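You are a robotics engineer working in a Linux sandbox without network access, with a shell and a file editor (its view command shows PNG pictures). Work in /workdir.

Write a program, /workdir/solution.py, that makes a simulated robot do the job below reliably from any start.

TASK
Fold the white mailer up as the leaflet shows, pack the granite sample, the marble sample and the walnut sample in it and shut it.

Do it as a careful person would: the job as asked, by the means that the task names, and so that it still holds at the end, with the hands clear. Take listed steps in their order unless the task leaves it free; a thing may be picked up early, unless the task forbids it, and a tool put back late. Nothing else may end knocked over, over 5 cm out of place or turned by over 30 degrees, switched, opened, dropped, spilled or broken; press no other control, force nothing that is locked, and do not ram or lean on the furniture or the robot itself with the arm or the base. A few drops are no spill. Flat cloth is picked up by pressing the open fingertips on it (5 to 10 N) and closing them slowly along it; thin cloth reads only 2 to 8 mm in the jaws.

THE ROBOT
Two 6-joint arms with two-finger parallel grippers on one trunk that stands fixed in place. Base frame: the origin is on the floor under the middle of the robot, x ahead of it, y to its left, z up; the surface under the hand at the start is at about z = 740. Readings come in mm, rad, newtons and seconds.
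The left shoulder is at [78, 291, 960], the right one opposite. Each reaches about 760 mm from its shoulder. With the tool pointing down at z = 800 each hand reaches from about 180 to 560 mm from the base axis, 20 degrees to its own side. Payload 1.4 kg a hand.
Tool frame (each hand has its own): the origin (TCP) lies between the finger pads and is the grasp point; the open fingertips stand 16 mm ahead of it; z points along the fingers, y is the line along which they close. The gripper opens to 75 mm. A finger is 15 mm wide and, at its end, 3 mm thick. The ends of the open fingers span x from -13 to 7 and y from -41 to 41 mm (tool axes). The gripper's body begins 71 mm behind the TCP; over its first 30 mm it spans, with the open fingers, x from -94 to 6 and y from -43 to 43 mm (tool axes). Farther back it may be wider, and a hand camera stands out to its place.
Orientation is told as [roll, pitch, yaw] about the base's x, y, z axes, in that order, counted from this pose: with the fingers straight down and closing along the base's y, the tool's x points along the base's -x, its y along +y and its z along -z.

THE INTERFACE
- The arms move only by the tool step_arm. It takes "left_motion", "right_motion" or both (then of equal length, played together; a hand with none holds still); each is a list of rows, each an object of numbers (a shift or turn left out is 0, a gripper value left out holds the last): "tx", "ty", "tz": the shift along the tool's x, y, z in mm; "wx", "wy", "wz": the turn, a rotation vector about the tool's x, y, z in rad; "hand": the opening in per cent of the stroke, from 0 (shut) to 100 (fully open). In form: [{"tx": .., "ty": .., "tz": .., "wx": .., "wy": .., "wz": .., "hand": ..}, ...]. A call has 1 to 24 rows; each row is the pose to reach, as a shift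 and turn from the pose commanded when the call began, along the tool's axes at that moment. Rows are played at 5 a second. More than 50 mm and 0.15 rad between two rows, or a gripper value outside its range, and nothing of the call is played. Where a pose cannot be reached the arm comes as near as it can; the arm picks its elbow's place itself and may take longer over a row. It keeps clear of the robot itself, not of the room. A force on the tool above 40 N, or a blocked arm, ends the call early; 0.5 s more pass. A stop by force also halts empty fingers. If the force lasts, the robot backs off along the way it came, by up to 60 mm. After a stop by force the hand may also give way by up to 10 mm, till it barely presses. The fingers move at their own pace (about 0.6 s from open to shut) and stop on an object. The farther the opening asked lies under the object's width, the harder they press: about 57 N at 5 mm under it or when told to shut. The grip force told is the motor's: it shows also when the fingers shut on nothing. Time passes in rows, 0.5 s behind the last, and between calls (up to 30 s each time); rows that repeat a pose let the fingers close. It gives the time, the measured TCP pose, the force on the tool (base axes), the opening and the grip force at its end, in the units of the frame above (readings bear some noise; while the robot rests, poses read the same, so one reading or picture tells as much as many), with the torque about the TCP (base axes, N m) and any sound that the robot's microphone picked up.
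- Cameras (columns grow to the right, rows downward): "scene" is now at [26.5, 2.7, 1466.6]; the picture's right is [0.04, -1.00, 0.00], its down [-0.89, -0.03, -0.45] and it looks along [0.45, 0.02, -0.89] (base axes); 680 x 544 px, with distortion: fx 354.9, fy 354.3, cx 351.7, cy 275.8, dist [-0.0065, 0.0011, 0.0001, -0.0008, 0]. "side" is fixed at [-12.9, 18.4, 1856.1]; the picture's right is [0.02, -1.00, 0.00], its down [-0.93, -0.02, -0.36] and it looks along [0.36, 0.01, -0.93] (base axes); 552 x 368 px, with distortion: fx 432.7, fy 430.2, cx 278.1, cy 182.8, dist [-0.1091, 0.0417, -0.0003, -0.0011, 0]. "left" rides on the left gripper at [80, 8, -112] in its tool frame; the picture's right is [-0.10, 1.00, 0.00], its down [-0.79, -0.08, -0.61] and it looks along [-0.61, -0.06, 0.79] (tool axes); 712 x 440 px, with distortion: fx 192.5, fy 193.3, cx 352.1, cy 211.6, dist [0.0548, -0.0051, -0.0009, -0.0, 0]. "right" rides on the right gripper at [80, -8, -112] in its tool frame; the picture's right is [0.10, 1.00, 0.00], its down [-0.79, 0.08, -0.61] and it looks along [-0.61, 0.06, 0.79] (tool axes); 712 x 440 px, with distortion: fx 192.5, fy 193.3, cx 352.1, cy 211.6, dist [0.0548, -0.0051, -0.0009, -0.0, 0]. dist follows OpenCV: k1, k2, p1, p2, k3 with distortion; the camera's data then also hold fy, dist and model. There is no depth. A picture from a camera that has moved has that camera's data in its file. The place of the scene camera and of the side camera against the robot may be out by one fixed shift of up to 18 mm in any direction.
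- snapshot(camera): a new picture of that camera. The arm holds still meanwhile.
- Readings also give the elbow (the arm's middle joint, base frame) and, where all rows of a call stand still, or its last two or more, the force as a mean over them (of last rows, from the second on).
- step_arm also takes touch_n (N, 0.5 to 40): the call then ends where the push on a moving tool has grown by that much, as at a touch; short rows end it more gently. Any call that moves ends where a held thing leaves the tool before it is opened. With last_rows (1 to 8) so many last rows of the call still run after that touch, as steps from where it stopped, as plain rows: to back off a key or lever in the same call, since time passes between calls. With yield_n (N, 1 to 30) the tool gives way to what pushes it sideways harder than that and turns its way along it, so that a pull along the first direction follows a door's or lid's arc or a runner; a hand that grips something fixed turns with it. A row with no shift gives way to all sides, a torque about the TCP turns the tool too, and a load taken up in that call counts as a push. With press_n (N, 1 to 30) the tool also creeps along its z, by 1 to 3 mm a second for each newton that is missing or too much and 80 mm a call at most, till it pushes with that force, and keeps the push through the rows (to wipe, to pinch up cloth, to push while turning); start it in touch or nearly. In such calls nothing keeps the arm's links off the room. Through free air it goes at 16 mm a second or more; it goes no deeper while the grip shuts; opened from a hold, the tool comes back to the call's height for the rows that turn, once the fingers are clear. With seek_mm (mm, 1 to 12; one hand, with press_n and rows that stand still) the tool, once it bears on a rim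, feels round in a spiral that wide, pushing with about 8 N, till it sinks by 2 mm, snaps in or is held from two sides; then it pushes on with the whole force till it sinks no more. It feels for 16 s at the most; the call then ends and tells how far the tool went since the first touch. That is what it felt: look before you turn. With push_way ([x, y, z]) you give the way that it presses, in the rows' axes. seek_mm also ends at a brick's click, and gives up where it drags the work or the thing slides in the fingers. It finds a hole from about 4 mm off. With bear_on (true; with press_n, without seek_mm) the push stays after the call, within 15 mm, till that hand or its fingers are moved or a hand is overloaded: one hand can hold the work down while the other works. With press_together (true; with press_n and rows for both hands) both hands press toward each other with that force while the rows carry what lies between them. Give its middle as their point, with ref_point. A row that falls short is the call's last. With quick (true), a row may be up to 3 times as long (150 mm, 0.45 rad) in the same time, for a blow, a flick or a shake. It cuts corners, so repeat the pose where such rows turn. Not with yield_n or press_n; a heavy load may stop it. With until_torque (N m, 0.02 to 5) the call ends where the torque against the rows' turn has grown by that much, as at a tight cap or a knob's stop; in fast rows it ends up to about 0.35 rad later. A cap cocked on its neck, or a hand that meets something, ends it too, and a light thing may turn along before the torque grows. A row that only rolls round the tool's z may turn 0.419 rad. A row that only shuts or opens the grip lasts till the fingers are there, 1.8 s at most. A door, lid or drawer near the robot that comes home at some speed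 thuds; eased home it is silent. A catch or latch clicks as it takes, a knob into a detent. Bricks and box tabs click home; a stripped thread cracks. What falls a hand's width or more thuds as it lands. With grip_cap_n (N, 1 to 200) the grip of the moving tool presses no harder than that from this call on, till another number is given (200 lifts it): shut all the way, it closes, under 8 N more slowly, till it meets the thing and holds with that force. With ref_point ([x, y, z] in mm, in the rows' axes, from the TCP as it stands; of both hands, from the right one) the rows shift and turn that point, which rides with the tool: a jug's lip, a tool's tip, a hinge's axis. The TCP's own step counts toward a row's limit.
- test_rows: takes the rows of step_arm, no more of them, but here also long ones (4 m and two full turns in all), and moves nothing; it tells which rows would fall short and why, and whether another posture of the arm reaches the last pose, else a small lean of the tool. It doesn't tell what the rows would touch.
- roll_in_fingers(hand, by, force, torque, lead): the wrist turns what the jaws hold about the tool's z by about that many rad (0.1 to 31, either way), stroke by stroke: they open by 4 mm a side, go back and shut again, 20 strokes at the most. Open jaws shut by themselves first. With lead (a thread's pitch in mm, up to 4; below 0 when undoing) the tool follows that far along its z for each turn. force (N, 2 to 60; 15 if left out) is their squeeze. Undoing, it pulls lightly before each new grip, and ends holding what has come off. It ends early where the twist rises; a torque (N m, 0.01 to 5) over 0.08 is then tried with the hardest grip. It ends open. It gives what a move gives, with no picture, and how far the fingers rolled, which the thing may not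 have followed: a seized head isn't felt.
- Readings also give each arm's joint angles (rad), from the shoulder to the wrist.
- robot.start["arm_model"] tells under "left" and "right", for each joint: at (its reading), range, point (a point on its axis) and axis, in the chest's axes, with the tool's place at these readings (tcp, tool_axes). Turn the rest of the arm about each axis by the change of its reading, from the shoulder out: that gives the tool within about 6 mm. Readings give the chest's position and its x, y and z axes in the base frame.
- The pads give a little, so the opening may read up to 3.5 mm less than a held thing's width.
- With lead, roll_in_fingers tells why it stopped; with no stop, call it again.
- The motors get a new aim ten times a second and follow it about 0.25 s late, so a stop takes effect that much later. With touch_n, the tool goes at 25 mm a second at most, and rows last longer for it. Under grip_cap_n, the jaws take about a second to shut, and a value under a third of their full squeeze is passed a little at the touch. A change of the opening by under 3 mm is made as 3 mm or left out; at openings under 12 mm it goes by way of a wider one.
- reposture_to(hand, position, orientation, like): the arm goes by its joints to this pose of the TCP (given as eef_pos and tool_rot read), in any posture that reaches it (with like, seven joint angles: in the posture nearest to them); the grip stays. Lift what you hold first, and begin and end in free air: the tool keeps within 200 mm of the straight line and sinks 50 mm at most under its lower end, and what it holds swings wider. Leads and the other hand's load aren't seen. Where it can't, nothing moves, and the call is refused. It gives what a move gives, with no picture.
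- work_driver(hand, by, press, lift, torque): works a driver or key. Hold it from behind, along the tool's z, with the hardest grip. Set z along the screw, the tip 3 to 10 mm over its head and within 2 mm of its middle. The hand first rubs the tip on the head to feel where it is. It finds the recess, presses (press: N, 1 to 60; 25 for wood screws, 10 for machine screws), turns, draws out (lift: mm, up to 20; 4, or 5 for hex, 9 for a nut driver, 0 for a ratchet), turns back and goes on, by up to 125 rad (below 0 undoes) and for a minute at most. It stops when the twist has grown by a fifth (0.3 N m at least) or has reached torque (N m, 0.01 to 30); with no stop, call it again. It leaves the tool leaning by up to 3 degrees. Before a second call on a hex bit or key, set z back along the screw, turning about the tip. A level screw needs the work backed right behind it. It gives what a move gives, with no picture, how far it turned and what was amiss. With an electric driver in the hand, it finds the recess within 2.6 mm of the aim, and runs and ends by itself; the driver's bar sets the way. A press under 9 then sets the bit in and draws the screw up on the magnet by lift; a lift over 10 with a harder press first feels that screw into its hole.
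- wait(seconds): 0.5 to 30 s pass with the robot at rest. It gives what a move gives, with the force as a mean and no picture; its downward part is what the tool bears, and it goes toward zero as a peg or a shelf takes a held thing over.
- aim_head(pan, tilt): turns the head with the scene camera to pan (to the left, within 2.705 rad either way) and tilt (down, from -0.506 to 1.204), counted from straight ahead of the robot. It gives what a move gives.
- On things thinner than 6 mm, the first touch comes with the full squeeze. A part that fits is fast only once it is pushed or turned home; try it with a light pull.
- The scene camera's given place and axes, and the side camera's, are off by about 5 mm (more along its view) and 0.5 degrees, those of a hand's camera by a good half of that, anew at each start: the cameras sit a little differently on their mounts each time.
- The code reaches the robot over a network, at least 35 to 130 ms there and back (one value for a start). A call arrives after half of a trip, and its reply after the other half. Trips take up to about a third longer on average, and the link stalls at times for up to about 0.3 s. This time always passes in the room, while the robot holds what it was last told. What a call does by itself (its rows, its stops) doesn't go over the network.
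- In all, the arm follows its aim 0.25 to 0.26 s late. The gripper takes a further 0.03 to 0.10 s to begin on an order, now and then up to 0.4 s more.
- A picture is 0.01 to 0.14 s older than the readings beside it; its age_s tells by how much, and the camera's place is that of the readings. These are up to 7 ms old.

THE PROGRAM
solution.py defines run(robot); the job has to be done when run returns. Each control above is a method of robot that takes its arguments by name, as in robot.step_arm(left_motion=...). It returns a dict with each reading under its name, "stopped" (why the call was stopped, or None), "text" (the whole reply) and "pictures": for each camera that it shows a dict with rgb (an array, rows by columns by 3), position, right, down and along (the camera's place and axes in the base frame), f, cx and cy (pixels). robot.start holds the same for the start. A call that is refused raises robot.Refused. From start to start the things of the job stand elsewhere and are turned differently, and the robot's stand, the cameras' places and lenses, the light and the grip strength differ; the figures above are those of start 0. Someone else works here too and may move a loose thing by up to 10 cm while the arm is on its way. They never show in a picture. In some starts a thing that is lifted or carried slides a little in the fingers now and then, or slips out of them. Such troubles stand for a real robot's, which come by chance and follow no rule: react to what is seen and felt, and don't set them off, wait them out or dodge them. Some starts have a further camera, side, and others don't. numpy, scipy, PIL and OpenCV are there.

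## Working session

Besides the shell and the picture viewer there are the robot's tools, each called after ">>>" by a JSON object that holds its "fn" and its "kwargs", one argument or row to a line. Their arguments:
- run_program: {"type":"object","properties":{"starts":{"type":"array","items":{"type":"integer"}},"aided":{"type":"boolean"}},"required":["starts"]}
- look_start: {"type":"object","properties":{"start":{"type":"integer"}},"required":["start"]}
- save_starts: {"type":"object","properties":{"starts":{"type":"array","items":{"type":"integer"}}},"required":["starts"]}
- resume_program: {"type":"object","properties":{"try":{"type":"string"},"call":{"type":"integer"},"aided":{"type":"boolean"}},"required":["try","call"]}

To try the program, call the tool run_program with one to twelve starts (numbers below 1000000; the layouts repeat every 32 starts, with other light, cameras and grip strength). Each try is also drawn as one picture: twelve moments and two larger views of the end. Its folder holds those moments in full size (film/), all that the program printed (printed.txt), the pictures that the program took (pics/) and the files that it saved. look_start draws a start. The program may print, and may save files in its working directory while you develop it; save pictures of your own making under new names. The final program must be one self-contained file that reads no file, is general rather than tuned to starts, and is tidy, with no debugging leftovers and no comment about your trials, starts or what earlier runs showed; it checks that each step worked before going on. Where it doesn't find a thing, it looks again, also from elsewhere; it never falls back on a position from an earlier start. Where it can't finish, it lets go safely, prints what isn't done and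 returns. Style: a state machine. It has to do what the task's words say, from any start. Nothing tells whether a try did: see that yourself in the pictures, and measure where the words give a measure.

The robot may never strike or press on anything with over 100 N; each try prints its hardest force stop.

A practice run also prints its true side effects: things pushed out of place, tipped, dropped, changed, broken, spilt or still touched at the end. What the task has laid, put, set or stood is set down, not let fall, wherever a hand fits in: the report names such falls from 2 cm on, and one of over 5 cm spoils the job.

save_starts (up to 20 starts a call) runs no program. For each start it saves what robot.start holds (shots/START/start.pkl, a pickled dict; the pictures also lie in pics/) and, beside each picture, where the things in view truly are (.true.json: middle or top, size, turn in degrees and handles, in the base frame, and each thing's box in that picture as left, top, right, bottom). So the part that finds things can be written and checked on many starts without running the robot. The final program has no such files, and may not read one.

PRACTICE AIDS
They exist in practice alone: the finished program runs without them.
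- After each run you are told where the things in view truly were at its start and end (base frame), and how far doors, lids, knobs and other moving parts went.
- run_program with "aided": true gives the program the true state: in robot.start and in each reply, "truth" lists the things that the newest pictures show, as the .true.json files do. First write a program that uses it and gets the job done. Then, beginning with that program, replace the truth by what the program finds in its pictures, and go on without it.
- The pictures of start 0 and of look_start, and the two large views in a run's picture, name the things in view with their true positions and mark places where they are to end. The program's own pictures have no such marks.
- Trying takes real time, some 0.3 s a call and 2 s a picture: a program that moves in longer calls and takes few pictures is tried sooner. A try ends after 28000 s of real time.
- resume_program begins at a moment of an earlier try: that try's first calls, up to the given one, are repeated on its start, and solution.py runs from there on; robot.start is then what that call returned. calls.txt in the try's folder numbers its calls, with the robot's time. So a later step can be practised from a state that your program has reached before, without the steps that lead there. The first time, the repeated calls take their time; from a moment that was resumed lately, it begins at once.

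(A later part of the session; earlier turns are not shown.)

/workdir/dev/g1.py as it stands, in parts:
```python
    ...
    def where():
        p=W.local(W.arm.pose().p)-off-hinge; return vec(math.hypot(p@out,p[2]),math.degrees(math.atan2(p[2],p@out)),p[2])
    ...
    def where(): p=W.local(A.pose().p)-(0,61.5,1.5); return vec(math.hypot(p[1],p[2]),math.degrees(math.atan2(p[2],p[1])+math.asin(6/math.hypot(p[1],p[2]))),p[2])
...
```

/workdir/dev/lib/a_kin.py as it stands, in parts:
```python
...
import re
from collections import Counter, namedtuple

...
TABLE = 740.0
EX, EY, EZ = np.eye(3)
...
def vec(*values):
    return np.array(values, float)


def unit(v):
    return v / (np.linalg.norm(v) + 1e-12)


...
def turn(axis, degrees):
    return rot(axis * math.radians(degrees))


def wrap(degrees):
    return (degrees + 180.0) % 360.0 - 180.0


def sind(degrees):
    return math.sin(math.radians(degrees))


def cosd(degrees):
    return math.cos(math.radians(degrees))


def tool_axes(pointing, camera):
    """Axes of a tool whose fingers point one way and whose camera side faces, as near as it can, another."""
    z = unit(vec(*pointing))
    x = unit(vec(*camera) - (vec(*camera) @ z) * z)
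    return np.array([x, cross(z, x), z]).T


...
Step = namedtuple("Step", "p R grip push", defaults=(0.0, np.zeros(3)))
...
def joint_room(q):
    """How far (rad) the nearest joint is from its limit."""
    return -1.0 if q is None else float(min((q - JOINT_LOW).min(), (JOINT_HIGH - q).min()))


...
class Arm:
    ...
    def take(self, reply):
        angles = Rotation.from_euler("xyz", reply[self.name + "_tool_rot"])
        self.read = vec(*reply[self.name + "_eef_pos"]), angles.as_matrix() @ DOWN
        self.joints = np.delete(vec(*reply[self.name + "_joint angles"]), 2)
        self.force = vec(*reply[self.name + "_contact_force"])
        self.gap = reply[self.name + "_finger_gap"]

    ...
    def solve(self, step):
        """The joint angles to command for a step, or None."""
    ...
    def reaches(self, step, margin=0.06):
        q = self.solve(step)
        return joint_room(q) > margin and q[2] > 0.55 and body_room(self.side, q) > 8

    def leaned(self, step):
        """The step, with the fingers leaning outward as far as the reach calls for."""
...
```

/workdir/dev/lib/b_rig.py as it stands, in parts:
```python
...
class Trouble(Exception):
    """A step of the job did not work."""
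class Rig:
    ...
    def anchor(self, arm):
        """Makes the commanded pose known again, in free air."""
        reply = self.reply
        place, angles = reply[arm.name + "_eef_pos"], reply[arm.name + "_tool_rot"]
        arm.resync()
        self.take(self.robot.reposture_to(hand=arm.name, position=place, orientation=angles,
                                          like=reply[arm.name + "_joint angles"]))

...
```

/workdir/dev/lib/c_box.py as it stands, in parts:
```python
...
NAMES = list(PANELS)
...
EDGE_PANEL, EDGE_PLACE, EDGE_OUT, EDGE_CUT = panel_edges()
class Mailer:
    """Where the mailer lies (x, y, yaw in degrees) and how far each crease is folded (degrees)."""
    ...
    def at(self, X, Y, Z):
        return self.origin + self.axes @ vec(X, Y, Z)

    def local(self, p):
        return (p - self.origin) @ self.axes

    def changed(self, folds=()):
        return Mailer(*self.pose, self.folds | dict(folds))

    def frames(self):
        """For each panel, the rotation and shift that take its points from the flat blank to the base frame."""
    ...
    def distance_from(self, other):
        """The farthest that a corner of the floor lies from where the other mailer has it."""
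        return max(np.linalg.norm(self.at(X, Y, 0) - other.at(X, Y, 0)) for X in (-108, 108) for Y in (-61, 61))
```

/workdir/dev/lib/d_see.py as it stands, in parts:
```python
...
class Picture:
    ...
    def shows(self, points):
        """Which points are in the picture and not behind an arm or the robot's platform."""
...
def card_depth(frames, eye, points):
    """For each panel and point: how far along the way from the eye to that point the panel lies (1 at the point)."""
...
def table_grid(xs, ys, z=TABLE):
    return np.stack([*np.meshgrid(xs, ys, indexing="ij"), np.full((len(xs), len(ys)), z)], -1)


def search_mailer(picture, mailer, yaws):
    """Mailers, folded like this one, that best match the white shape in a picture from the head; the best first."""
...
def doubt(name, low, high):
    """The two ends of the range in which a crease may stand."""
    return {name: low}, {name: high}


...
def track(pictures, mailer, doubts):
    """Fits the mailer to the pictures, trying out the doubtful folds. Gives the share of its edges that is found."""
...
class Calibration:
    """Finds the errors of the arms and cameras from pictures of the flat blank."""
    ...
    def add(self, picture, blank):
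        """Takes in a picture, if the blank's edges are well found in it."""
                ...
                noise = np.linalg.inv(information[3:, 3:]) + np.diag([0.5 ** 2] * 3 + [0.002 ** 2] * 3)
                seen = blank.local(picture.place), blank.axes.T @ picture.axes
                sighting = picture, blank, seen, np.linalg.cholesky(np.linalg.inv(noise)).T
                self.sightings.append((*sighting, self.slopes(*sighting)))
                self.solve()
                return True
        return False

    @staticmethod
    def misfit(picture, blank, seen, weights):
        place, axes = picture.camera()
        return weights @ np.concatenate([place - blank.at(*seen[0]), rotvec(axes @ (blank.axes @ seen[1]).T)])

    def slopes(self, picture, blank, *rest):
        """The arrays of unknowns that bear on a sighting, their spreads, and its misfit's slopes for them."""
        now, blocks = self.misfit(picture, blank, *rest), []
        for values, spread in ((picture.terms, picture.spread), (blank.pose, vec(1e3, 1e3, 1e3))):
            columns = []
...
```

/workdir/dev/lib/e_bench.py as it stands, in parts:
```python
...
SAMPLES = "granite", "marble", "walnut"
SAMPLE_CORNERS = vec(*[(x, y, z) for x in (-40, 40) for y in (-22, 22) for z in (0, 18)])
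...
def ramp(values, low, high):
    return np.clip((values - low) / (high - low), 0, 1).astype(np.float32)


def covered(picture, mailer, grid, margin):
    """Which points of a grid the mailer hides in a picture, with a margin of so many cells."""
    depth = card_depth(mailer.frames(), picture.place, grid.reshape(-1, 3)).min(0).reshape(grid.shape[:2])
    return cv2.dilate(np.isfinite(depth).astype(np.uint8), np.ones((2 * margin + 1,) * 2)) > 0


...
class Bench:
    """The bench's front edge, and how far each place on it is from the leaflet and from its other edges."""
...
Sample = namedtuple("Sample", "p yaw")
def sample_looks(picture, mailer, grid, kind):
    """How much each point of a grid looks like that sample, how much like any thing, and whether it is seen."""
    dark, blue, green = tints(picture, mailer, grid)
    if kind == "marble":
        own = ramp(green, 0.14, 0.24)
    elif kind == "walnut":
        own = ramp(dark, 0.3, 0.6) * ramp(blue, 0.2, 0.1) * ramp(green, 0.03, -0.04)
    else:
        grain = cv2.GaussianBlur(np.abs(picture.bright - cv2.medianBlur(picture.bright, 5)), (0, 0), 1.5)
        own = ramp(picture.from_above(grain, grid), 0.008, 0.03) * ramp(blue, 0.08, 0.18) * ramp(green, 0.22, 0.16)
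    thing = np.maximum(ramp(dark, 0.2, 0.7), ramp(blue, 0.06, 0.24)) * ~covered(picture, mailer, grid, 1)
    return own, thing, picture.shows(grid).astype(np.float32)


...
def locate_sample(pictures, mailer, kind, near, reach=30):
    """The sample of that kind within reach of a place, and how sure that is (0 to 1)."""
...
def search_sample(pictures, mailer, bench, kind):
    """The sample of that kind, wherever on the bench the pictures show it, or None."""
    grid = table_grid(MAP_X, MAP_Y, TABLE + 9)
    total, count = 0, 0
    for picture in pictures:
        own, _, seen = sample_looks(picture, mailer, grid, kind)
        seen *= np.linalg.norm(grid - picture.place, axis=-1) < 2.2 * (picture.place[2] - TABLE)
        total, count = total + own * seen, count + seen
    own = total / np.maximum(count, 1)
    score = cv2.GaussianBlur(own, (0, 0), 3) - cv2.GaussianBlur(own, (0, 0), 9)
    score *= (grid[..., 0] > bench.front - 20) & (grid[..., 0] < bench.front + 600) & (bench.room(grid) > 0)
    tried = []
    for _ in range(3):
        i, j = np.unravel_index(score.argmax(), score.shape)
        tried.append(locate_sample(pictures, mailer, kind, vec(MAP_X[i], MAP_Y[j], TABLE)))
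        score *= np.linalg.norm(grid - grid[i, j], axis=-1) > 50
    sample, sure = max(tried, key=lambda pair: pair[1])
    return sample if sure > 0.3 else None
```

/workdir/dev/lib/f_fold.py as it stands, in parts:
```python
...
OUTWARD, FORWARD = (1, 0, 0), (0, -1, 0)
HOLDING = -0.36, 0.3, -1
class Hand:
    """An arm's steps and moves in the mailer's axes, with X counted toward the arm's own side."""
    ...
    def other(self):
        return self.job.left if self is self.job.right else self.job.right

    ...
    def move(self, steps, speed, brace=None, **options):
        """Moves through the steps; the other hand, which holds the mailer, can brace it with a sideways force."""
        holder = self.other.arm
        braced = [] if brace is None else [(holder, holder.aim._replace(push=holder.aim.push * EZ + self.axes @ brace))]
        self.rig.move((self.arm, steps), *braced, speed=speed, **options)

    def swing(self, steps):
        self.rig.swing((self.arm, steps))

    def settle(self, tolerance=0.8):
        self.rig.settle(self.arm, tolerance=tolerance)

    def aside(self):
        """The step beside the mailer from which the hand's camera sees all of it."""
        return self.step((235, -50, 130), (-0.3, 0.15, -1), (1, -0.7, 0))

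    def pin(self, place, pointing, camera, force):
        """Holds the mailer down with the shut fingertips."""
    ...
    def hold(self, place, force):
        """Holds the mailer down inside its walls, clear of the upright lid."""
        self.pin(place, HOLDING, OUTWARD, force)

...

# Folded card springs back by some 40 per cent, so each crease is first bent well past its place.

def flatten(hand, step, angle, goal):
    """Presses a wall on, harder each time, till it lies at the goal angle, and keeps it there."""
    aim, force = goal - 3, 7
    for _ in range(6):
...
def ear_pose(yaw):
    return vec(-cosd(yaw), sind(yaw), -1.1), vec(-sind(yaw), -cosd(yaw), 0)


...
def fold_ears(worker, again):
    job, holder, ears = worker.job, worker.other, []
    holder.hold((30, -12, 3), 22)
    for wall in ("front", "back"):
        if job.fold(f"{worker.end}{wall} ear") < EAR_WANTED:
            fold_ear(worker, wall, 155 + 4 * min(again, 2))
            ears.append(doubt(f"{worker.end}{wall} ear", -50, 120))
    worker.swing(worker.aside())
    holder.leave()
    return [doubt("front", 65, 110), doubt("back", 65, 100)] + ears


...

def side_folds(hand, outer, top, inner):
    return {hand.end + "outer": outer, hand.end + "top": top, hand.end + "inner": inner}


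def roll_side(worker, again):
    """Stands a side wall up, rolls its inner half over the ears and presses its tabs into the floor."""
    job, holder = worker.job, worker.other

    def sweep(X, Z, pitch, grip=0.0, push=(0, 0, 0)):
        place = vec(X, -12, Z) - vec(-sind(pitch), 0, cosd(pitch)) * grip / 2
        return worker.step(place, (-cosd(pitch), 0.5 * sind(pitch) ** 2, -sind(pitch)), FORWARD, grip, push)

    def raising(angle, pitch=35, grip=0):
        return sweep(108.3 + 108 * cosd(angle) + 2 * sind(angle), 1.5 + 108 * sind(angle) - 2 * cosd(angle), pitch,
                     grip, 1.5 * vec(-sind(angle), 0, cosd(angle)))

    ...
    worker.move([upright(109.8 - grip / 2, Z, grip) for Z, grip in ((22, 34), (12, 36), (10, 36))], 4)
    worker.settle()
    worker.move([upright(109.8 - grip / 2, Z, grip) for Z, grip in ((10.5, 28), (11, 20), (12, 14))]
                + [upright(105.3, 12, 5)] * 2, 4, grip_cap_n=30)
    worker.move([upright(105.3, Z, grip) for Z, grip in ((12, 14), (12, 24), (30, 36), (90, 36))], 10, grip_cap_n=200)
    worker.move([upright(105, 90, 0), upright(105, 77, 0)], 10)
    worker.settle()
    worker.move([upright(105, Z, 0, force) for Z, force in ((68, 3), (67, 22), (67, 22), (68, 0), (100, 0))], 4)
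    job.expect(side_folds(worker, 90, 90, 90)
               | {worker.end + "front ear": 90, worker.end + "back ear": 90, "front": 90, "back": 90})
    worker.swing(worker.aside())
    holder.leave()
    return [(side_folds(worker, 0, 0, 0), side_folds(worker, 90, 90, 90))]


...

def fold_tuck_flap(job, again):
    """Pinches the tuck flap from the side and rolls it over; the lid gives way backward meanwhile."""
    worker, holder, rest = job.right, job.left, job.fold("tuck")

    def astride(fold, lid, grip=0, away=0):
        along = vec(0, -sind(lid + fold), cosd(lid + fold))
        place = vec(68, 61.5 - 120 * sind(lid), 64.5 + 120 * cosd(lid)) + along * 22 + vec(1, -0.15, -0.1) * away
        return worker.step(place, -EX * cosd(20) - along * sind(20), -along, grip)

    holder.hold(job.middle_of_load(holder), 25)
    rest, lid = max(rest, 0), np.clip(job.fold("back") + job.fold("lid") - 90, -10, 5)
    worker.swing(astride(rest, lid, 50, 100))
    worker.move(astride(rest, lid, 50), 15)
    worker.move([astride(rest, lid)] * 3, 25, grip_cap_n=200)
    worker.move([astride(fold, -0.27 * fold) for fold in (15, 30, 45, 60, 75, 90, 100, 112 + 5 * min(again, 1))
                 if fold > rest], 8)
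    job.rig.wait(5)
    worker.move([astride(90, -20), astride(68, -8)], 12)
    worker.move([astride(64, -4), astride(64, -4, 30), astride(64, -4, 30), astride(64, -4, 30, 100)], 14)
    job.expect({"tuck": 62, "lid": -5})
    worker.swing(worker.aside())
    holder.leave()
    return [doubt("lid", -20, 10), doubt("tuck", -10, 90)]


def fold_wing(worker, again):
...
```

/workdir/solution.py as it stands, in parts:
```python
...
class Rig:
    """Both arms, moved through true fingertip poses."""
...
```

```bash
cd /workdir/dev/lib; python3 - <<'E'
import re
s=open('f_fold.py').read()
# the doubts now belong to the states
s=re.sub(r'\n    return \[doubt\([^\n]*\n', '\n', s)
s=s.replace('''    return [(side_folds(worker, 0, 0, 0), side_folds(worker, 90, 90, 90))]\n''','')
s=s.replace('''    job, holder, ears = worker.job, worker.other, []
''','''    job, holder = worker.job, worker.other
''').replace('''            ears.append(doubt(f"{worker.end}{wall} ear", -50, 120))\n''','')
s=s.replace('''(1, -0.7, 0))

    def pin''','''(1, -0.7, 0), mailer=self.job.station)

    def pin''')
s=s.replace('''def side_folds(hand, outer, top, inner):
    return {hand.end + "outer": outer, hand.end + "top": top, hand.end + "inner": inner}
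''','''def side_folds(end, angle):
    return {end + part: angle for part in ("outer", "top", "inner")}
''').replace('side_folds(worker, 90, 90, 90)','side_folds(worker.end, 90)')
s=s.replace('''# Folded card springs back by some 40 per cent, so each crease is first bent well past its place.
''','''# Folded card springs back by some 40 per cent, so each crease is first bent well past its place.

EAR_WANTED = 83

''')
s=s.replace('holder.hold(job.middle_of_load(holder), 25)','holder.hold(middle_of_load(holder), 25)')
s=s.replace('''def fold_tuck_flap(job, again):''','''def middle_of_load(hand):
    """A place on the packed sample that lies nearest to the middle of the box."""
    places = [(sample.p - hand.job.mailer.origin) @ hand.axes for sample in hand.job.packed_samples()]
    return min(places, key=lambda place: abs(place[0] - 10)) + (4, -20, 18)


def fold_tuck_flap(job, again):''')
open('f_fold.py','w').write(s)

s=open('e_bench.py').read()
s=s.replace('''    thing = np.maximum(ramp(dark, 0.2, 0.7), ramp(blue, 0.06, 0.24)) * ~covered(picture, mailer, grid, 1)
    return own, thing, picture.shows(grid).astype(np.float32)
''','''    thing = np.where(covered(picture, mailer, grid, 1), np.maximum(own, ramp(dark, 0.5, 0.9)),
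                     np.maximum(ramp(dark, 0.2, 0.7), ramp(blue, 0.06, 0.24)))
    return own, thing, (picture.shows(grid) & ~covered(picture, mailer, grid, 0, 1)).astype(np.float32)
''')
s=s.replace('''def covered(picture, mailer, grid, margin):
    """Which points of a grid the mailer hides in a picture, with a margin of so many cells."""
    depth = card_depth(mailer.frames(), picture.place, grid.reshape(-1, 3)).min(0).reshape(grid.shape[:2])
    return cv2.dilate(np.isfinite(depth).astype(np.uint8), np.ones((2 * margin + 1,) * 2)) > 0
''','''def covered(picture, mailer, grid, margin, within=np.inf):
    """Which points of a grid are in line with the mailer (or, within 1, behind it), with a margin of so many cells."""
    depth = card_depth(mailer.frames(), picture.place, grid.reshape(-1, 3)).min(0).reshape(grid.shape[:2])
    return cv2.dilate((depth < within).astype(np.uint8), np.ones((2 * margin + 1,) * 2)) > 0
''')
s=s.replace('''    score *= (grid[..., 0] > bench.front - 20) & (grid[..., 0] < bench.front + 600) & (bench.room(grid) > 0)
''','''    beyond = grid[..., 0] - bench.front
    score *= (beyond > 15 - 40 * (bench.front < 210)) & (beyond < 600) & (np.abs(grid[..., 1]) < 560)
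    score *= bench.room(grid) > 0
''').replace('sure > 0.3 else','sure > 0.38 else')
open('e_bench.py','w').write(s)

s=open('d_see.py').read()
s=s.replace('''    @staticmethod
    def misfit(''','''    def forget(self, blank):
        """Drops the pictures of a blank that did not lie still."""
        for picture, *_ in self.sightings:
            picture.terms[:] = 0
        self.sightings = [sighting for sighting in self.sightings if sighting[1] is not blank]
        if self.sightings:
            self.solve()

    @staticmethod
    def misfit(''')
open('d_see.py','w').write(s)
E
cat > g_carry.py <<'E'


# ---------------------------------------------------------------- sliding things over the bench

PIVOT = vec(0, 60, 0)
OUTLINE = EDGE_PLACE[EDGE_CUT][::4] * [1, 1, 0]


def lifted(step, height):
    return step._replace(p=step.p + EZ * height)


def slide(rig, ways, force):
    """Presses fingertips on a thing and draws it along. Each arm's way is a list of steps on the thing's top."""
    heights = dict.fromkeys(ways, 0.0)

    def pressed(arm, step, drive=0.0):
        return lifted(step, heights[arm])._replace(push=force * (0.55 * drive - EZ))

    rig.move(*[(arm, lifted(way[0], 8)) for arm, way in ways.items()], speed=15)
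    rig.settle(*ways, tolerance=1.5)
    for _ in range(4):
        rig.move(*[(arm, pressed(arm, way[0])) for arm, way in ways.items()], speed=4)
        errors = {arm: arm.pose().p[2] - arm.aim.p[2] for arm in ways}
        heights = {arm: heights[arm] + errors[arm] for arm in ways}
        if max(map(abs, errors.values())) < 1:
            break
    rig.move(*[(arm, [pressed(arm, step, unit(after.p - before.p))
                      for before, step, after in zip(way[:1] + way, way, way[1:] + way[-1:])])
               for arm, way in ways.items()], speed=50)
    rig.settle(*ways, tolerance=3)
    rig.move(*[(arm, [pressed(arm, way[-1]), lifted(way[-1], heights[arm] + 3), lifted(way[-1], 55)])
               for arm, way in ways.items()], speed=15)


def outline(mailer):
    """Points round the part of the mailer that lies on the bench."""
    turns, shifts = mailer.frames()
    panels = EDGE_PANEL[EDGE_CUT][::4]
    return np.einsum("nij,nj->ni", turns[panels], OUTLINE) + shifts[panels]


def choose_station(bench, mailer):
    """Where the mailer is worked on: lid away from the robot, with bench under the finger that lifts the front wall."""
    x = max(378, bench.front + (143 if mailer.folds["front"] < 45 else 78))
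    places = [Mailer(x, y, -90) for y in range(-10, -71, -5)]
    return max(places, key=lambda place: min(bench.room(outline(place)).min(), 25) + place.pose[1] / 10)


def stations_between(corners, spacing):
    """Poses (x, y of the pivot, yaw) along straight legs through the corners."""
    poses = [corners[0]]
    for a, b in zip(corners, corners[1:]):
        count = math.ceil((np.linalg.norm((b - a)[:2]) + 2 * abs(b - a)[2]) / spacing)
        poses += [a + (b - a) * k / count for k in range(1, count + 1)]
    return np.array(poses)


def swept(poses, points):
    """Base-frame places of points (from the pivot, in the mailer's axes) at each of these poses."""
    turned = np.exp(1j * np.radians(poses[:, 2:])) * (points[:, 0] + 1j * points[:, 1])
    return np.stack([turned.real + poses[:, :1], turned.imag + poses[:, 1:2]], -1)


def plan_route(job):
    """The mailer's poses on its way to the station, turning where there is room for it."""
    mailer, bench = job.mailer, job.bench
    start, goal = (vec(*place.at(*PIVOT)[:2], place.pose[2]) for place in (mailer, job.station))
    points, spin = mailer.local(outline(mailer)) - PIVOT, wrap(goal[2] - start[2])
    samples = vec(*[sample.p[:2] for sample in job.samples.values()])

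    def cost(corners):
        poses = stations_between(corners, 30)
        rim = swept(poses, points)
        middle = swept(poses, vec(0, 15, 0)[None] - PIVOT)[:, 0]
        harm = (3 * np.maximum(20 - bench.room(rim).min(1), 0) + np.maximum(170 - rim[..., 0].min(1), 0)
                + np.maximum(max(bench.front + 100, 320) - middle[:, 0], 0) + np.maximum(middle[:, 0] - 500, 0) / 2)
        in_the_way = cdist(samples, rim.reshape(-1, 2)).min(1) < 65
        return harm.sum() + 10 * len(poses) + 25 * in_the_way.sum() + 20 * len(corners)

    routes = []
    for end in (start[2] + spin, start[2] + spin - math.copysign(360, spin))[:1 + (abs(spin) > 110)]:
        routes.append([start, vec(*goal[:2], end)])
        for x in range(400, 561, 20) if abs(spin) > 10 else ():
            for y in range(-220, 101, 20):
                routes += [[start, vec(x, y, start[2]), vec(x, y, end), vec(*goal[:2], end)],
                           [start, vec(x, y, (start[2] + end) / 2), vec(*goal[:2], end)]]
    return [Mailer(*(pose[:2] - (turn(EZ, pose[2]) @ PIVOT)[:2]), pose[2], mailer.folds)
            for pose in stations_between(min(routes, key=cost), 8)]


def drag_mailer(job, again):
    """Draws the mailer along its route with both hands, turning it by 70 degrees at most."""
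    route = plan_route(job)
    spins = np.abs([place.pose[2] - route[0].pose[2] for place in route])
    route = route[:(spins <= spins[-1] / math.ceil(spins[-1] / 70 + 1e-6) + 1).sum()]
    across = turn(EZ, -(route[0].pose[2] + route[-1].pose[2]) / 2) @ EY
    ways = {}
    for hand in job.hands:
        side = hand.arm.side
        if max(job.fold("front"), job.fold("back")) < 15:
            spot, axes = vec(0, 15, 3.5) + across * side * 110, tool_axes((0, -0.35 * side, -1), (-1, 0.3 * side, 0))
        else:
            spot = vec(-105 * side, -15, 68) if job.fold(hand.end + "inner") > 70 else vec(-160 * side, -10, 5)
            axes = tool_axes((0.3, -0.36 * side, -1), (0, side, 0))
        ways[hand.arm] = [hand.arm.leaned(Step(place.at(*spot), axes)) for place in route]
    job.rig.swing(*[(arm, lifted(way[0], 55)) for arm, way in ways.items()])
    job.confirm()
    slide(job.rig, ways, 7 + min(again, 6) / 2)
    job.mailer = route[-1]
    job.stand_back()


# ---------------------------------------------------------------- samples

# Areas (X from, to, Y from, to, in the mailer's axes) where the hands work close over the bench.
WORK_AREAS = (-300, 300, -150, 110), (-190, 190, 110, 320), (0, 290, 170, 310)
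SLOTS = dict(zip(SAMPLES, (-51, 0, 51)))


def arm_for(job, sample):
    return job.rig.left if sample.p[1] > job.mailer.pose[1] else job.rig.right


def sample_grip(sample, end, grip, height=0.0):
    """The fingers across a sample, leaning toward one end of it, where the camera is."""
    along = end * vec(cosd(sample.yaw), sind(sample.yaw), 0)
    return Step(sample.p + along * 8 + EZ * (8 + height), tool_axes(-along * sind(25) - EZ * cosd(25), along), grip)


def end_to_grip(arm, sample):
    """The end from which the arm can take the sample, or None."""
    ends = [end for end in (1, -1)
            if all(arm.reaches(sample_grip(sample, end, 0, height), 0.15) for height in (0, 50))]
    return max(ends, key=lambda end: joint_room(arm.solve(sample_grip(sample, end, 0))), default=None)


def free_room(job, route, points):
    """How far points on the bench are from the mailer's route and from where the hands will work."""
    room = cdist(points[:, :2], np.vstack([outline(place) for place in route[::3] + route[-1:]])[:, :2]).min(1) - 15
    for x in {job.station.pose[0], max(378, job.bench.front + 78)}:
        X, Y, _ = Mailer(x, *job.station.pose[1:]).local(points).T
        for left, right, near, far in WORK_AREAS:
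            room = np.minimum(room, np.maximum.reduce([left - X, X - right, near - Y, Y - far]))
    return room


def samples_in_the_way(job):
    route = plan_route(job)
    return [kind for kind, sample in job.samples.items()
            if free_room(job, route, sample.p + SAMPLE_CORNERS @ turn(EZ, sample.yaw).T).min() < 0]


def parking_place(job, kind, route):
    """A free place, well within reach, that the sample can be drawn to in a straight line; and how good it is."""
    sample, bench = job.samples[kind], job.bench
    arm = arm_for(job, sample)
    places = table_grid(np.arange(230, 600, 10.0), np.arange(200, 471, 10.0) * arm.side).reshape(-1, 3)
    ways = sample.p + (places - sample.p) * np.linspace(0.15, 1, 10)[:, None, None]
    others = vec(*[other.p for name, other in job.samples.items() if name != kind])
    reach = np.linalg.norm(places - arm.base, axis=1)
    lacks = [60 - free_room(job, route, places), 70 - bench.room(ways).min(0), bench.front + 60 - places[:, 0],
             105 - cdist(places, others).min(1), reach - 440, 310 - reach,
             75 - cdist(ways.reshape(-1, 3), others).min(1).reshape(10, -1).min(0),
             45 - cdist(ways.reshape(-1, 3), outline(job.mailer)).min(1).reshape(10, -1).min(0)]
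    cost = np.maximum(lacks, 0).sum(0) + np.linalg.norm(places - sample.p, axis=1) / 20
    return places[cost.argmin()], cost.min()


def approach(job, arm, kind, hover):
    """Brings the hand over a sample, and looks at it from there till it lies where it is thought to."""
    for _ in range(3):
        before = job.samples[kind]
        job.rig.swing((arm, hover(before)))
        sample, sure = locate_sample([job.rig.picture(arm)], job.mailer, kind, before.p, 36)
        if sure < 0.35:
            break
        job.samples[kind] = sample
        if np.linalg.norm(sample.p - before.p) < 5 and abs(wrap(2 * (sample.yaw - before.yaw))) < 20:
            return sample
    del job.samples[kind]
    raise Trouble(f"the {kind} sample is not where it was")


def draw_sample(job, kind, place):
    """Draws a sample to a place with the fingertips on its top."""
    arm = arm_for(job, job.samples[kind])

    def way_from(sample):
        count = math.ceil(np.linalg.norm(place - sample.p) / 8) + 2
        for roll in (0, 45, -45, 90, -90):
            way = [arm.leaned(Step(p + 19 * EZ, tool_axes(-EZ, turn(EZ, roll) @ (arm.base - p))))
                   for p in np.linspace(sample.p, place, count)]
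            if all(arm.reaches(step, 0.03) for step in way + [lifted(way[0], 55), lifted(way[-1], 55)]):
                return way
        raise Trouble(f"the {kind} sample is out of reach")

    sample = approach(job, arm, kind, lambda seen: lifted(way_from(seen)[0], 55))
    slide(job.rig, {arm: way_from(sample)}, 8)
    job.samples[kind] = sample._replace(p=place)
    job.samples[kind], sure = locate_sample([job.rig.picture(arm)], job.mailer, kind, place, 50)
    if sure < 0.35:
        del job.samples[kind]


def clear_bench(job, again):
    """Draws one of the samples out of the way."""
    route = plan_route(job)
    choices = {kind: parking_place(job, kind, route) for kind in samples_in_the_way(job)}
    kind = min(choices, key=lambda name: choices[name][1])
    draw_sample(job, kind, choices[kind][0])
    job.stand_back()


def pack_sample(job, kind, again):
    """Sets a sample down in its third of the box; one that can't be gripped where it lies is drawn nearer first."""
    rig, arm = job.rig, arm_for(job, job.samples[kind])
    end = end_to_grip(arm, job.samples[kind])
    if end is None:
        draw_sample(job, kind, parking_place(job, kind, [job.mailer])[0])
        return job.stand_back()
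    facing = sample_grip(job.samples[kind], end, 0).R[:, 0]

    def taking(sample, grip, height=0.0):
        return sample_grip(sample, np.sign(facing @ turn(EZ, sample.yaw) @ EX), grip, height)

    def setting(X, Y, grip, height=0.0):
        return sample_grip(Sample(job.mailer.at(X, Y, 3), job.mailer.pose[2] + 90), -1, grip, height)

    sample = approach(job, arm, kind, lambda seen: taking(seen, 75, 50))
    rig.move((arm, taking(sample, 68, 18)), speed=12)
    rig.settle(arm)
    rig.move((arm, taking(sample, 68)), speed=6)
    rig.settle(arm)
    rig.move((arm, [taking(sample, 0)] * 5), grip_cap_n=200)
    del job.samples[kind]
    if not 39 < arm.gap < 48:
        raise Trouble(f"the {kind} sample is not in the fingers")
    rig.carrying, slot, beside = True, SLOTS[kind], -185 * arm.side
    rig.move((arm, taking(sample, 0, 42)), speed=12)
    rig.swing((arm, setting(beside, -15, 0, 42)))
    rig.move((arm, [setting(beside, -15, 0, 85), setting(slot, -10, 0, 85)]), speed=18)
    job.confirm()
    rig.move((arm, [setting(slot, 4, 0, 70), setting(slot, 4, 0, 26)]), speed=12)
    rig.settle(arm)
    rig.move((arm, [setting(slot, 4, 0), setting(slot, 4, 0)._replace(push=-4 * EZ)]), speed=4)
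    rig.carrying = False
    rig.move((arm, [setting(slot, 4, 52)] * 3 + [setting(slot, 4, 52, 25), setting(slot, -10, 52, 80)]), speed=10)
    seen, sure = locate_sample([rig.picture(arm), rig.picture()], job.mailer, kind, job.mailer.at(slot, 4, 3), 20)
    if sure > 0.3:
        job.packed[kind] = job.mailer.local(seen.p)
    rig.move((arm, setting(beside, -15, 52, 90)))
    job.stand_back()
E
cat > h_job.py <<'E'


# ---------------------------------------------------------------- the job

# Poses (place, pointing, camera, in a hand's axes) like those of the work, from which the arms are calibrated.
CALIBRATION_POSES = [((235, -50, 130), (-0.3, 0.15, -1), (1, -0.7, 0)), ((70, -15, 80), HOLDING, OUTWARD),
                     ((240, -10, 65), (-0.19, 0, -1), FORWARD), ((70, 130, 80), (-0.3, 0.3, -1), (1, -0.7, 0)),
                     ((175, 100, 70), (-0.9, 0.05, -0.44), FORWARD), ((105, -12, 70), (0, 0.5, -1), FORWARD),
                     ((160, -40, 65), *ear_pose(15)), ((50, 18, 70), (-0.55, 0, -1), FORWARD),
                     ((200, 10, 100), (-0.87, 0.4, -0.58), (-0.5, -0.87, 0)), ((80, -115, 65), (-0.3, 0.25, -1), OUTWARD)]


class Job:
    """What is known of the bench, the mailer and the samples, and the looks that keep it up to date."""

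    def __init__(self, robot):
        self.rig, self.calibration = Rig(robot), Calibration()
        self.left, self.right = self.hands = [Hand(self, arm) for arm in self.rig.arms]
        self.station = Mailer(378, 0, -90)
        self.mailer = self.bench = None
        self.samples, self.packed = {}, {}
        self.tries, self.finished = Counter(), set()

    def fold(self, name):
        return self.mailer.folds[name]

    def expect(self, folds):
        self.mailer.folds.update(folds)

    def packed_samples(self):
        return [Sample(self.mailer.at(*place), self.mailer.pose[2] + 90) for place in self.packed.values()]

    def missing(self):
        return [kind for kind in SAMPLES if kind not in self.samples and kind not in self.packed]

    def in_place(self):
        return self.mailer.distance_from(self.station) < 16 + 2 * max(self.tries["place mailer"] - 6, 0)

    def stand_back(self):
        self.rig.swing(*[(hand.arm, hand.aside()) for hand in self.hands])

    def stand_wide(self):
        self.rig.swing(*[(arm, Step(vec(215, 430 * arm.side, 915), tool_axes(-EZ, (-1, 0.3 * arm.side, 0))))
                         for arm in self.rig.arms])

    def pictures(self, arms):
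        return [self.rig.picture()] + [self.rig.picture(arm) for arm in arms]

    def look(self, doubts, arms=None):
        """Measures the mailer's place and folds; searches for it if it is not where it was."""
        pictures = self.pictures(self.rig.arms if arms is None else arms)
        seen = self.mailer.changed()
        best = track(pictures, seen, doubts), seen
        if best[0] < 0.7:
            for seen in search_mailer(pictures[0], self.mailer, self.mailer.pose[2] + np.arange(-72, 73, 4))[:3]:
                best = max(best, (track(pictures, seen, doubts), seen), key=lambda pair: pair[0])
        if best[0] < 0.5:
            raise Trouble("the mailer is not seen")
        self.mailer = best[1]

    def confirm(self, *arms):
        """Checks that the mailer is still where the hands are making for."""
        seen = self.mailer.changed()
        share = track(self.pictures(arms), seen, [])
        if share < 0.5 or seen.distance_from(self.mailer) > 8:
            raise Trouble("the mailer has moved")
        if arms:
            self.mailer.pose = seen.pose

    def survey(self, again):
        """Finds the flat blank and maps the bench."""
        self.stand_wide()
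        self.rig.take(self.rig.robot.aim_head(pan=(0.0, 0.15, -0.15)[again % 3], tilt=1.1))
        picture = self.rig.picture()
        for blank in search_mailer(picture, self.station, range(-180, 180, 4))[:4]:
            if track([picture], blank, []) > 0.6:
                self.mailer, self.bench = Mailer(*blank.pose), Bench(picture, blank)
                return

    def calibrate(self, count):
        blank, before = Mailer(*self.mailer.pose), len(self.calibration.sightings)
        poses = CALIBRATION_POSES[:count]
        self.calibration.add(self.rig.picture(), blank)
        for pair in zip(poses, poses[1:] + poses[:1]):
            self.rig.swing(*[(hand.arm, hand.step(*pose, mailer=Mailer(378, -10, -90)))
                             for hand, pose in zip(self.hands, pair)])
            for arm in self.rig.arms:
                self.calibration.add(self.rig.picture(arm), blank)
        self.stand_back()
        seen = blank.changed()
        still = track([self.rig.picture()], seen, []) > 0.6 and seen.distance_from(blank) < 5
        if not still or len(self.calibration.sightings) < before + count:
            self.calibration.forget(blank)
            raise Trouble("the blank was not seen well enough")
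        self.mailer = seen

    def find_samples(self, again):
        """Looks for the missing samples from one place after another."""
        for stand in (self.stand_wide, self.stand_back)[::-1 if again % 2 else 1]:
            stand()
            pictures = self.pictures(self.rig.arms)
            for kind in self.missing():
                sample = search_sample(pictures, self.mailer, self.bench, kind)
                if sample and (np.abs(self.mailer.local(sample.p)[:2]) < (100, 60)).all():
                    self.packed[kind] = self.mailer.local(sample.p) + 3 * EZ
                elif sample:
                    self.samples[kind] = sample
            if not self.missing():
                break
        self.stand_back()

    def let_go(self):
        """Sets down what is held, and brings both hands out to their places beside the mailer."""
        rig = self.rig
        for arm in sorted(rig.arms, key=lambda arm: -arm.aim.push[2]):
            if rig.carrying and 39 < arm.gap < 48 and arm.aim.grip == 0:
                with suppress(Trouble):
                    rig.move((arm, lifted(arm.aim, TABLE + 5 - arm.aim.p[2])), speed=5, touch_n=10)
            now = arm.pose()._replace(grip=min(arm.gap + 10, 75))
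            back = now.p - 40 * now.R[:, 2]
            up = vec(*back[:2], max(back[2], TABLE + 100))
            out = vec(up[0], arm.side * max(arm.side * (up[1] - self.station.pose[1]), 220) + self.station.pose[1], up[2])
            rig.carrying = False
            for place in (now.p, now.p, back, up, out):
                with suppress(Trouble):
                    rig.move((arm, arm.leaned(now._replace(p=place))), speed=15, grip_cap_n=200)
            with suppress(rig.robot.Refused):
                rig.anchor(arm)
        self.stand_back()


# ---------------------------------------------------------------- the state machine

# A state: its action (job, earlier tries), whether its goal holds (job, degrees of slack), the folds that have to be
# measured after it, and how often it may be tried.
State = namedtuple("State", "act holds doubts tries", defaults=((), 5))


def folded(job, slack, wanted):
    return all(job.fold(name) >= angle - slack for name, angle in wanted.items())


def ears_begun(job):
    return any(job.fold(name) > 45 for name in NAMES if "ear" in name)


def side_done(job, end):
    return folded(job, 0, side_folds(end, 76))


def ears_of(wall, low, high):
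    return [doubt(f"{end} {wall} ear", low, high) for end in ("left", "right")]


def ears_state(end):
    ears = f"{end} front ear", f"{end} back ear"
    return State(lambda job, again: fold_ears(getattr(job, end), again),
                 lambda job, slack: folded(job, slack, dict.fromkeys(ears, EAR_WANTED)) or side_done(job, end + " "),
                 [doubt("front", 65, 110), doubt("back", 65, 100)] + [doubt(ear, -60, 120) for ear in ears])


def side_state(end):
    return State(lambda job, again: roll_side(getattr(job, end), again), lambda job, slack: side_done(job, end + " "),
                 [(side_folds(end + " ", 0), side_folds(end + " ", 90))])


def packing_state(kind):
    return State(lambda job, again: pack_sample(job, kind, again), lambda job, slack: kind in job.packed, tries=8)


def wing_state(end):
    return State(lambda job, again: fold_wing(getattr(job, end), again),
                 lambda job, slack: folded(job, slack, {end + " wing": 89}) or job.fold("lid") > 75,
                 [doubt("lid", -20, 10), doubt(end + " wing", -10, 115)])


STATES = {
    "survey": State(Job.survey, lambda job, slack: job.mailer is not None),
    "calibrate": State(lambda job, again: job.calibrate(6), lambda job, slack: "calibrate" in job.finished),
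    "find samples": State(Job.find_samples, lambda job, slack: not job.missing(), tries=12),
    "clear bench": State(clear_bench, lambda job, slack: slack > 18 or side_done(job, "right ")
                         or not samples_in_the_way(job), tries=12),
    "place mailer": State(drag_mailer, lambda job, slack: job.in_place() or job.fold("lid") > 75, tries=16),
    "refine calibration": State(lambda job, again: job.calibrate(10),
                                lambda job, slack: "refine calibration" in job.finished),
    "front wall": State(fold_front_wall, lambda job, slack: folded(job, slack, {"front": 88}) or ears_begun(job),
                        [doubt("front", 0, 110)] + ears_of("front", -75, 10)),
    "lift lid": State(lift_lid, lambda job, slack: job.fold("back") > 25,
                      [doubt("back", 0, 70), doubt("right wing", 0, 60)]),
    "back wall": State(fold_back_wall, lambda job, slack: folded(job, slack, {"back": 87}) or ears_begun(job),
                       [doubt("back", 40, 105)] + ears_of("back", -75, 10)),
    "left ears": ears_state("left"),
    "right ears": ears_state("right"),
    "square walls": State(square_walls, lambda job, slack: side_done(job, "left ")
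                          or "square walls" in job.finished and folded(job, slack, {"front": 87, "back": 87}),
                          [doubt("front", 70, 105), doubt("back", 70, 100)]),
    "left side": side_state("left"),
    "flatten wing": State(flatten_wing, lambda job, slack: job.fold("right wing") < 12 + slack
                          or side_done(job, "right "), [doubt("right wing", -25, 50)]),
    "right side": side_state("right"),
    **{"pack " + kind: packing_state(kind) for kind in SAMPLES},
    "tuck flap": State(fold_tuck_flap, lambda job, slack: folded(job, slack, {"tuck": 55}),
                       [doubt("lid", -20, 10), doubt("tuck", -10, 90)]),
    "left wing": wing_state("left"),
    "right wing": wing_state("right"),
    "shut lid": State(shut_lid, lambda job, slack: job.fold("lid") > 85, [doubt("lid", -10, 92)]),
}


def next_state(job, last):
    """The first state whose goal does not hold. Goals are eased for states that are past or often tried."""
    order = list(STATES)
    for name, state in STATES.items():
        slack = 2 * max(job.tries[name] - 1, 0) + 3 * (order.index(name) < order.index(last))
        if not state.holds(job, slack):
            return name
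    return None


def perform(job, name):
    """Carries out a state's action, lets go if it goes wrong, and looks at what came of it."""
    state, errors = STATES[name], (Trouble, job.rig.robot.Refused)
    job.tries[name] += 1
    try:
        state.act(job, job.tries[name] - 1)
        job.finished.add(name)
    except errors as trouble:
        print(f"{name}: {trouble}")
        job.let_go()
    if job.mailer:
        job.look(state.doubts)
        job.station = choose_station(job.bench, job.mailer)


def run(robot):
    job, name = Job(robot), "survey"
    try:
        while name and job.tries[name] < STATES[name].tries:
            perform(job, name)
            name = next_state(job, name)
    except (Trouble, robot.Refused) as trouble:
        print(f"{name}: {trouble}")
    if name:
        print("Not done:", ", ".join(list(STATES)[list(STATES).index(name):]))
E
sed -i 's/^from collections import Counter, namedtuple/from collections import Counter, namedtuple\nfrom contextlib import suppress/' a_kin.py
cat [a-w]_*.py > /tmp/all.py; python3 -m py_compile /tmp/all.py && python3 -m pyflakes /tmp/all.py; awk 'length>120{print FILENAME": "FNR}' [a-w]_*.py
```

```text
c_box.py: 20
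h_job.py: 10
h_job.py: 122
python3.13: No module named pyflakes
```

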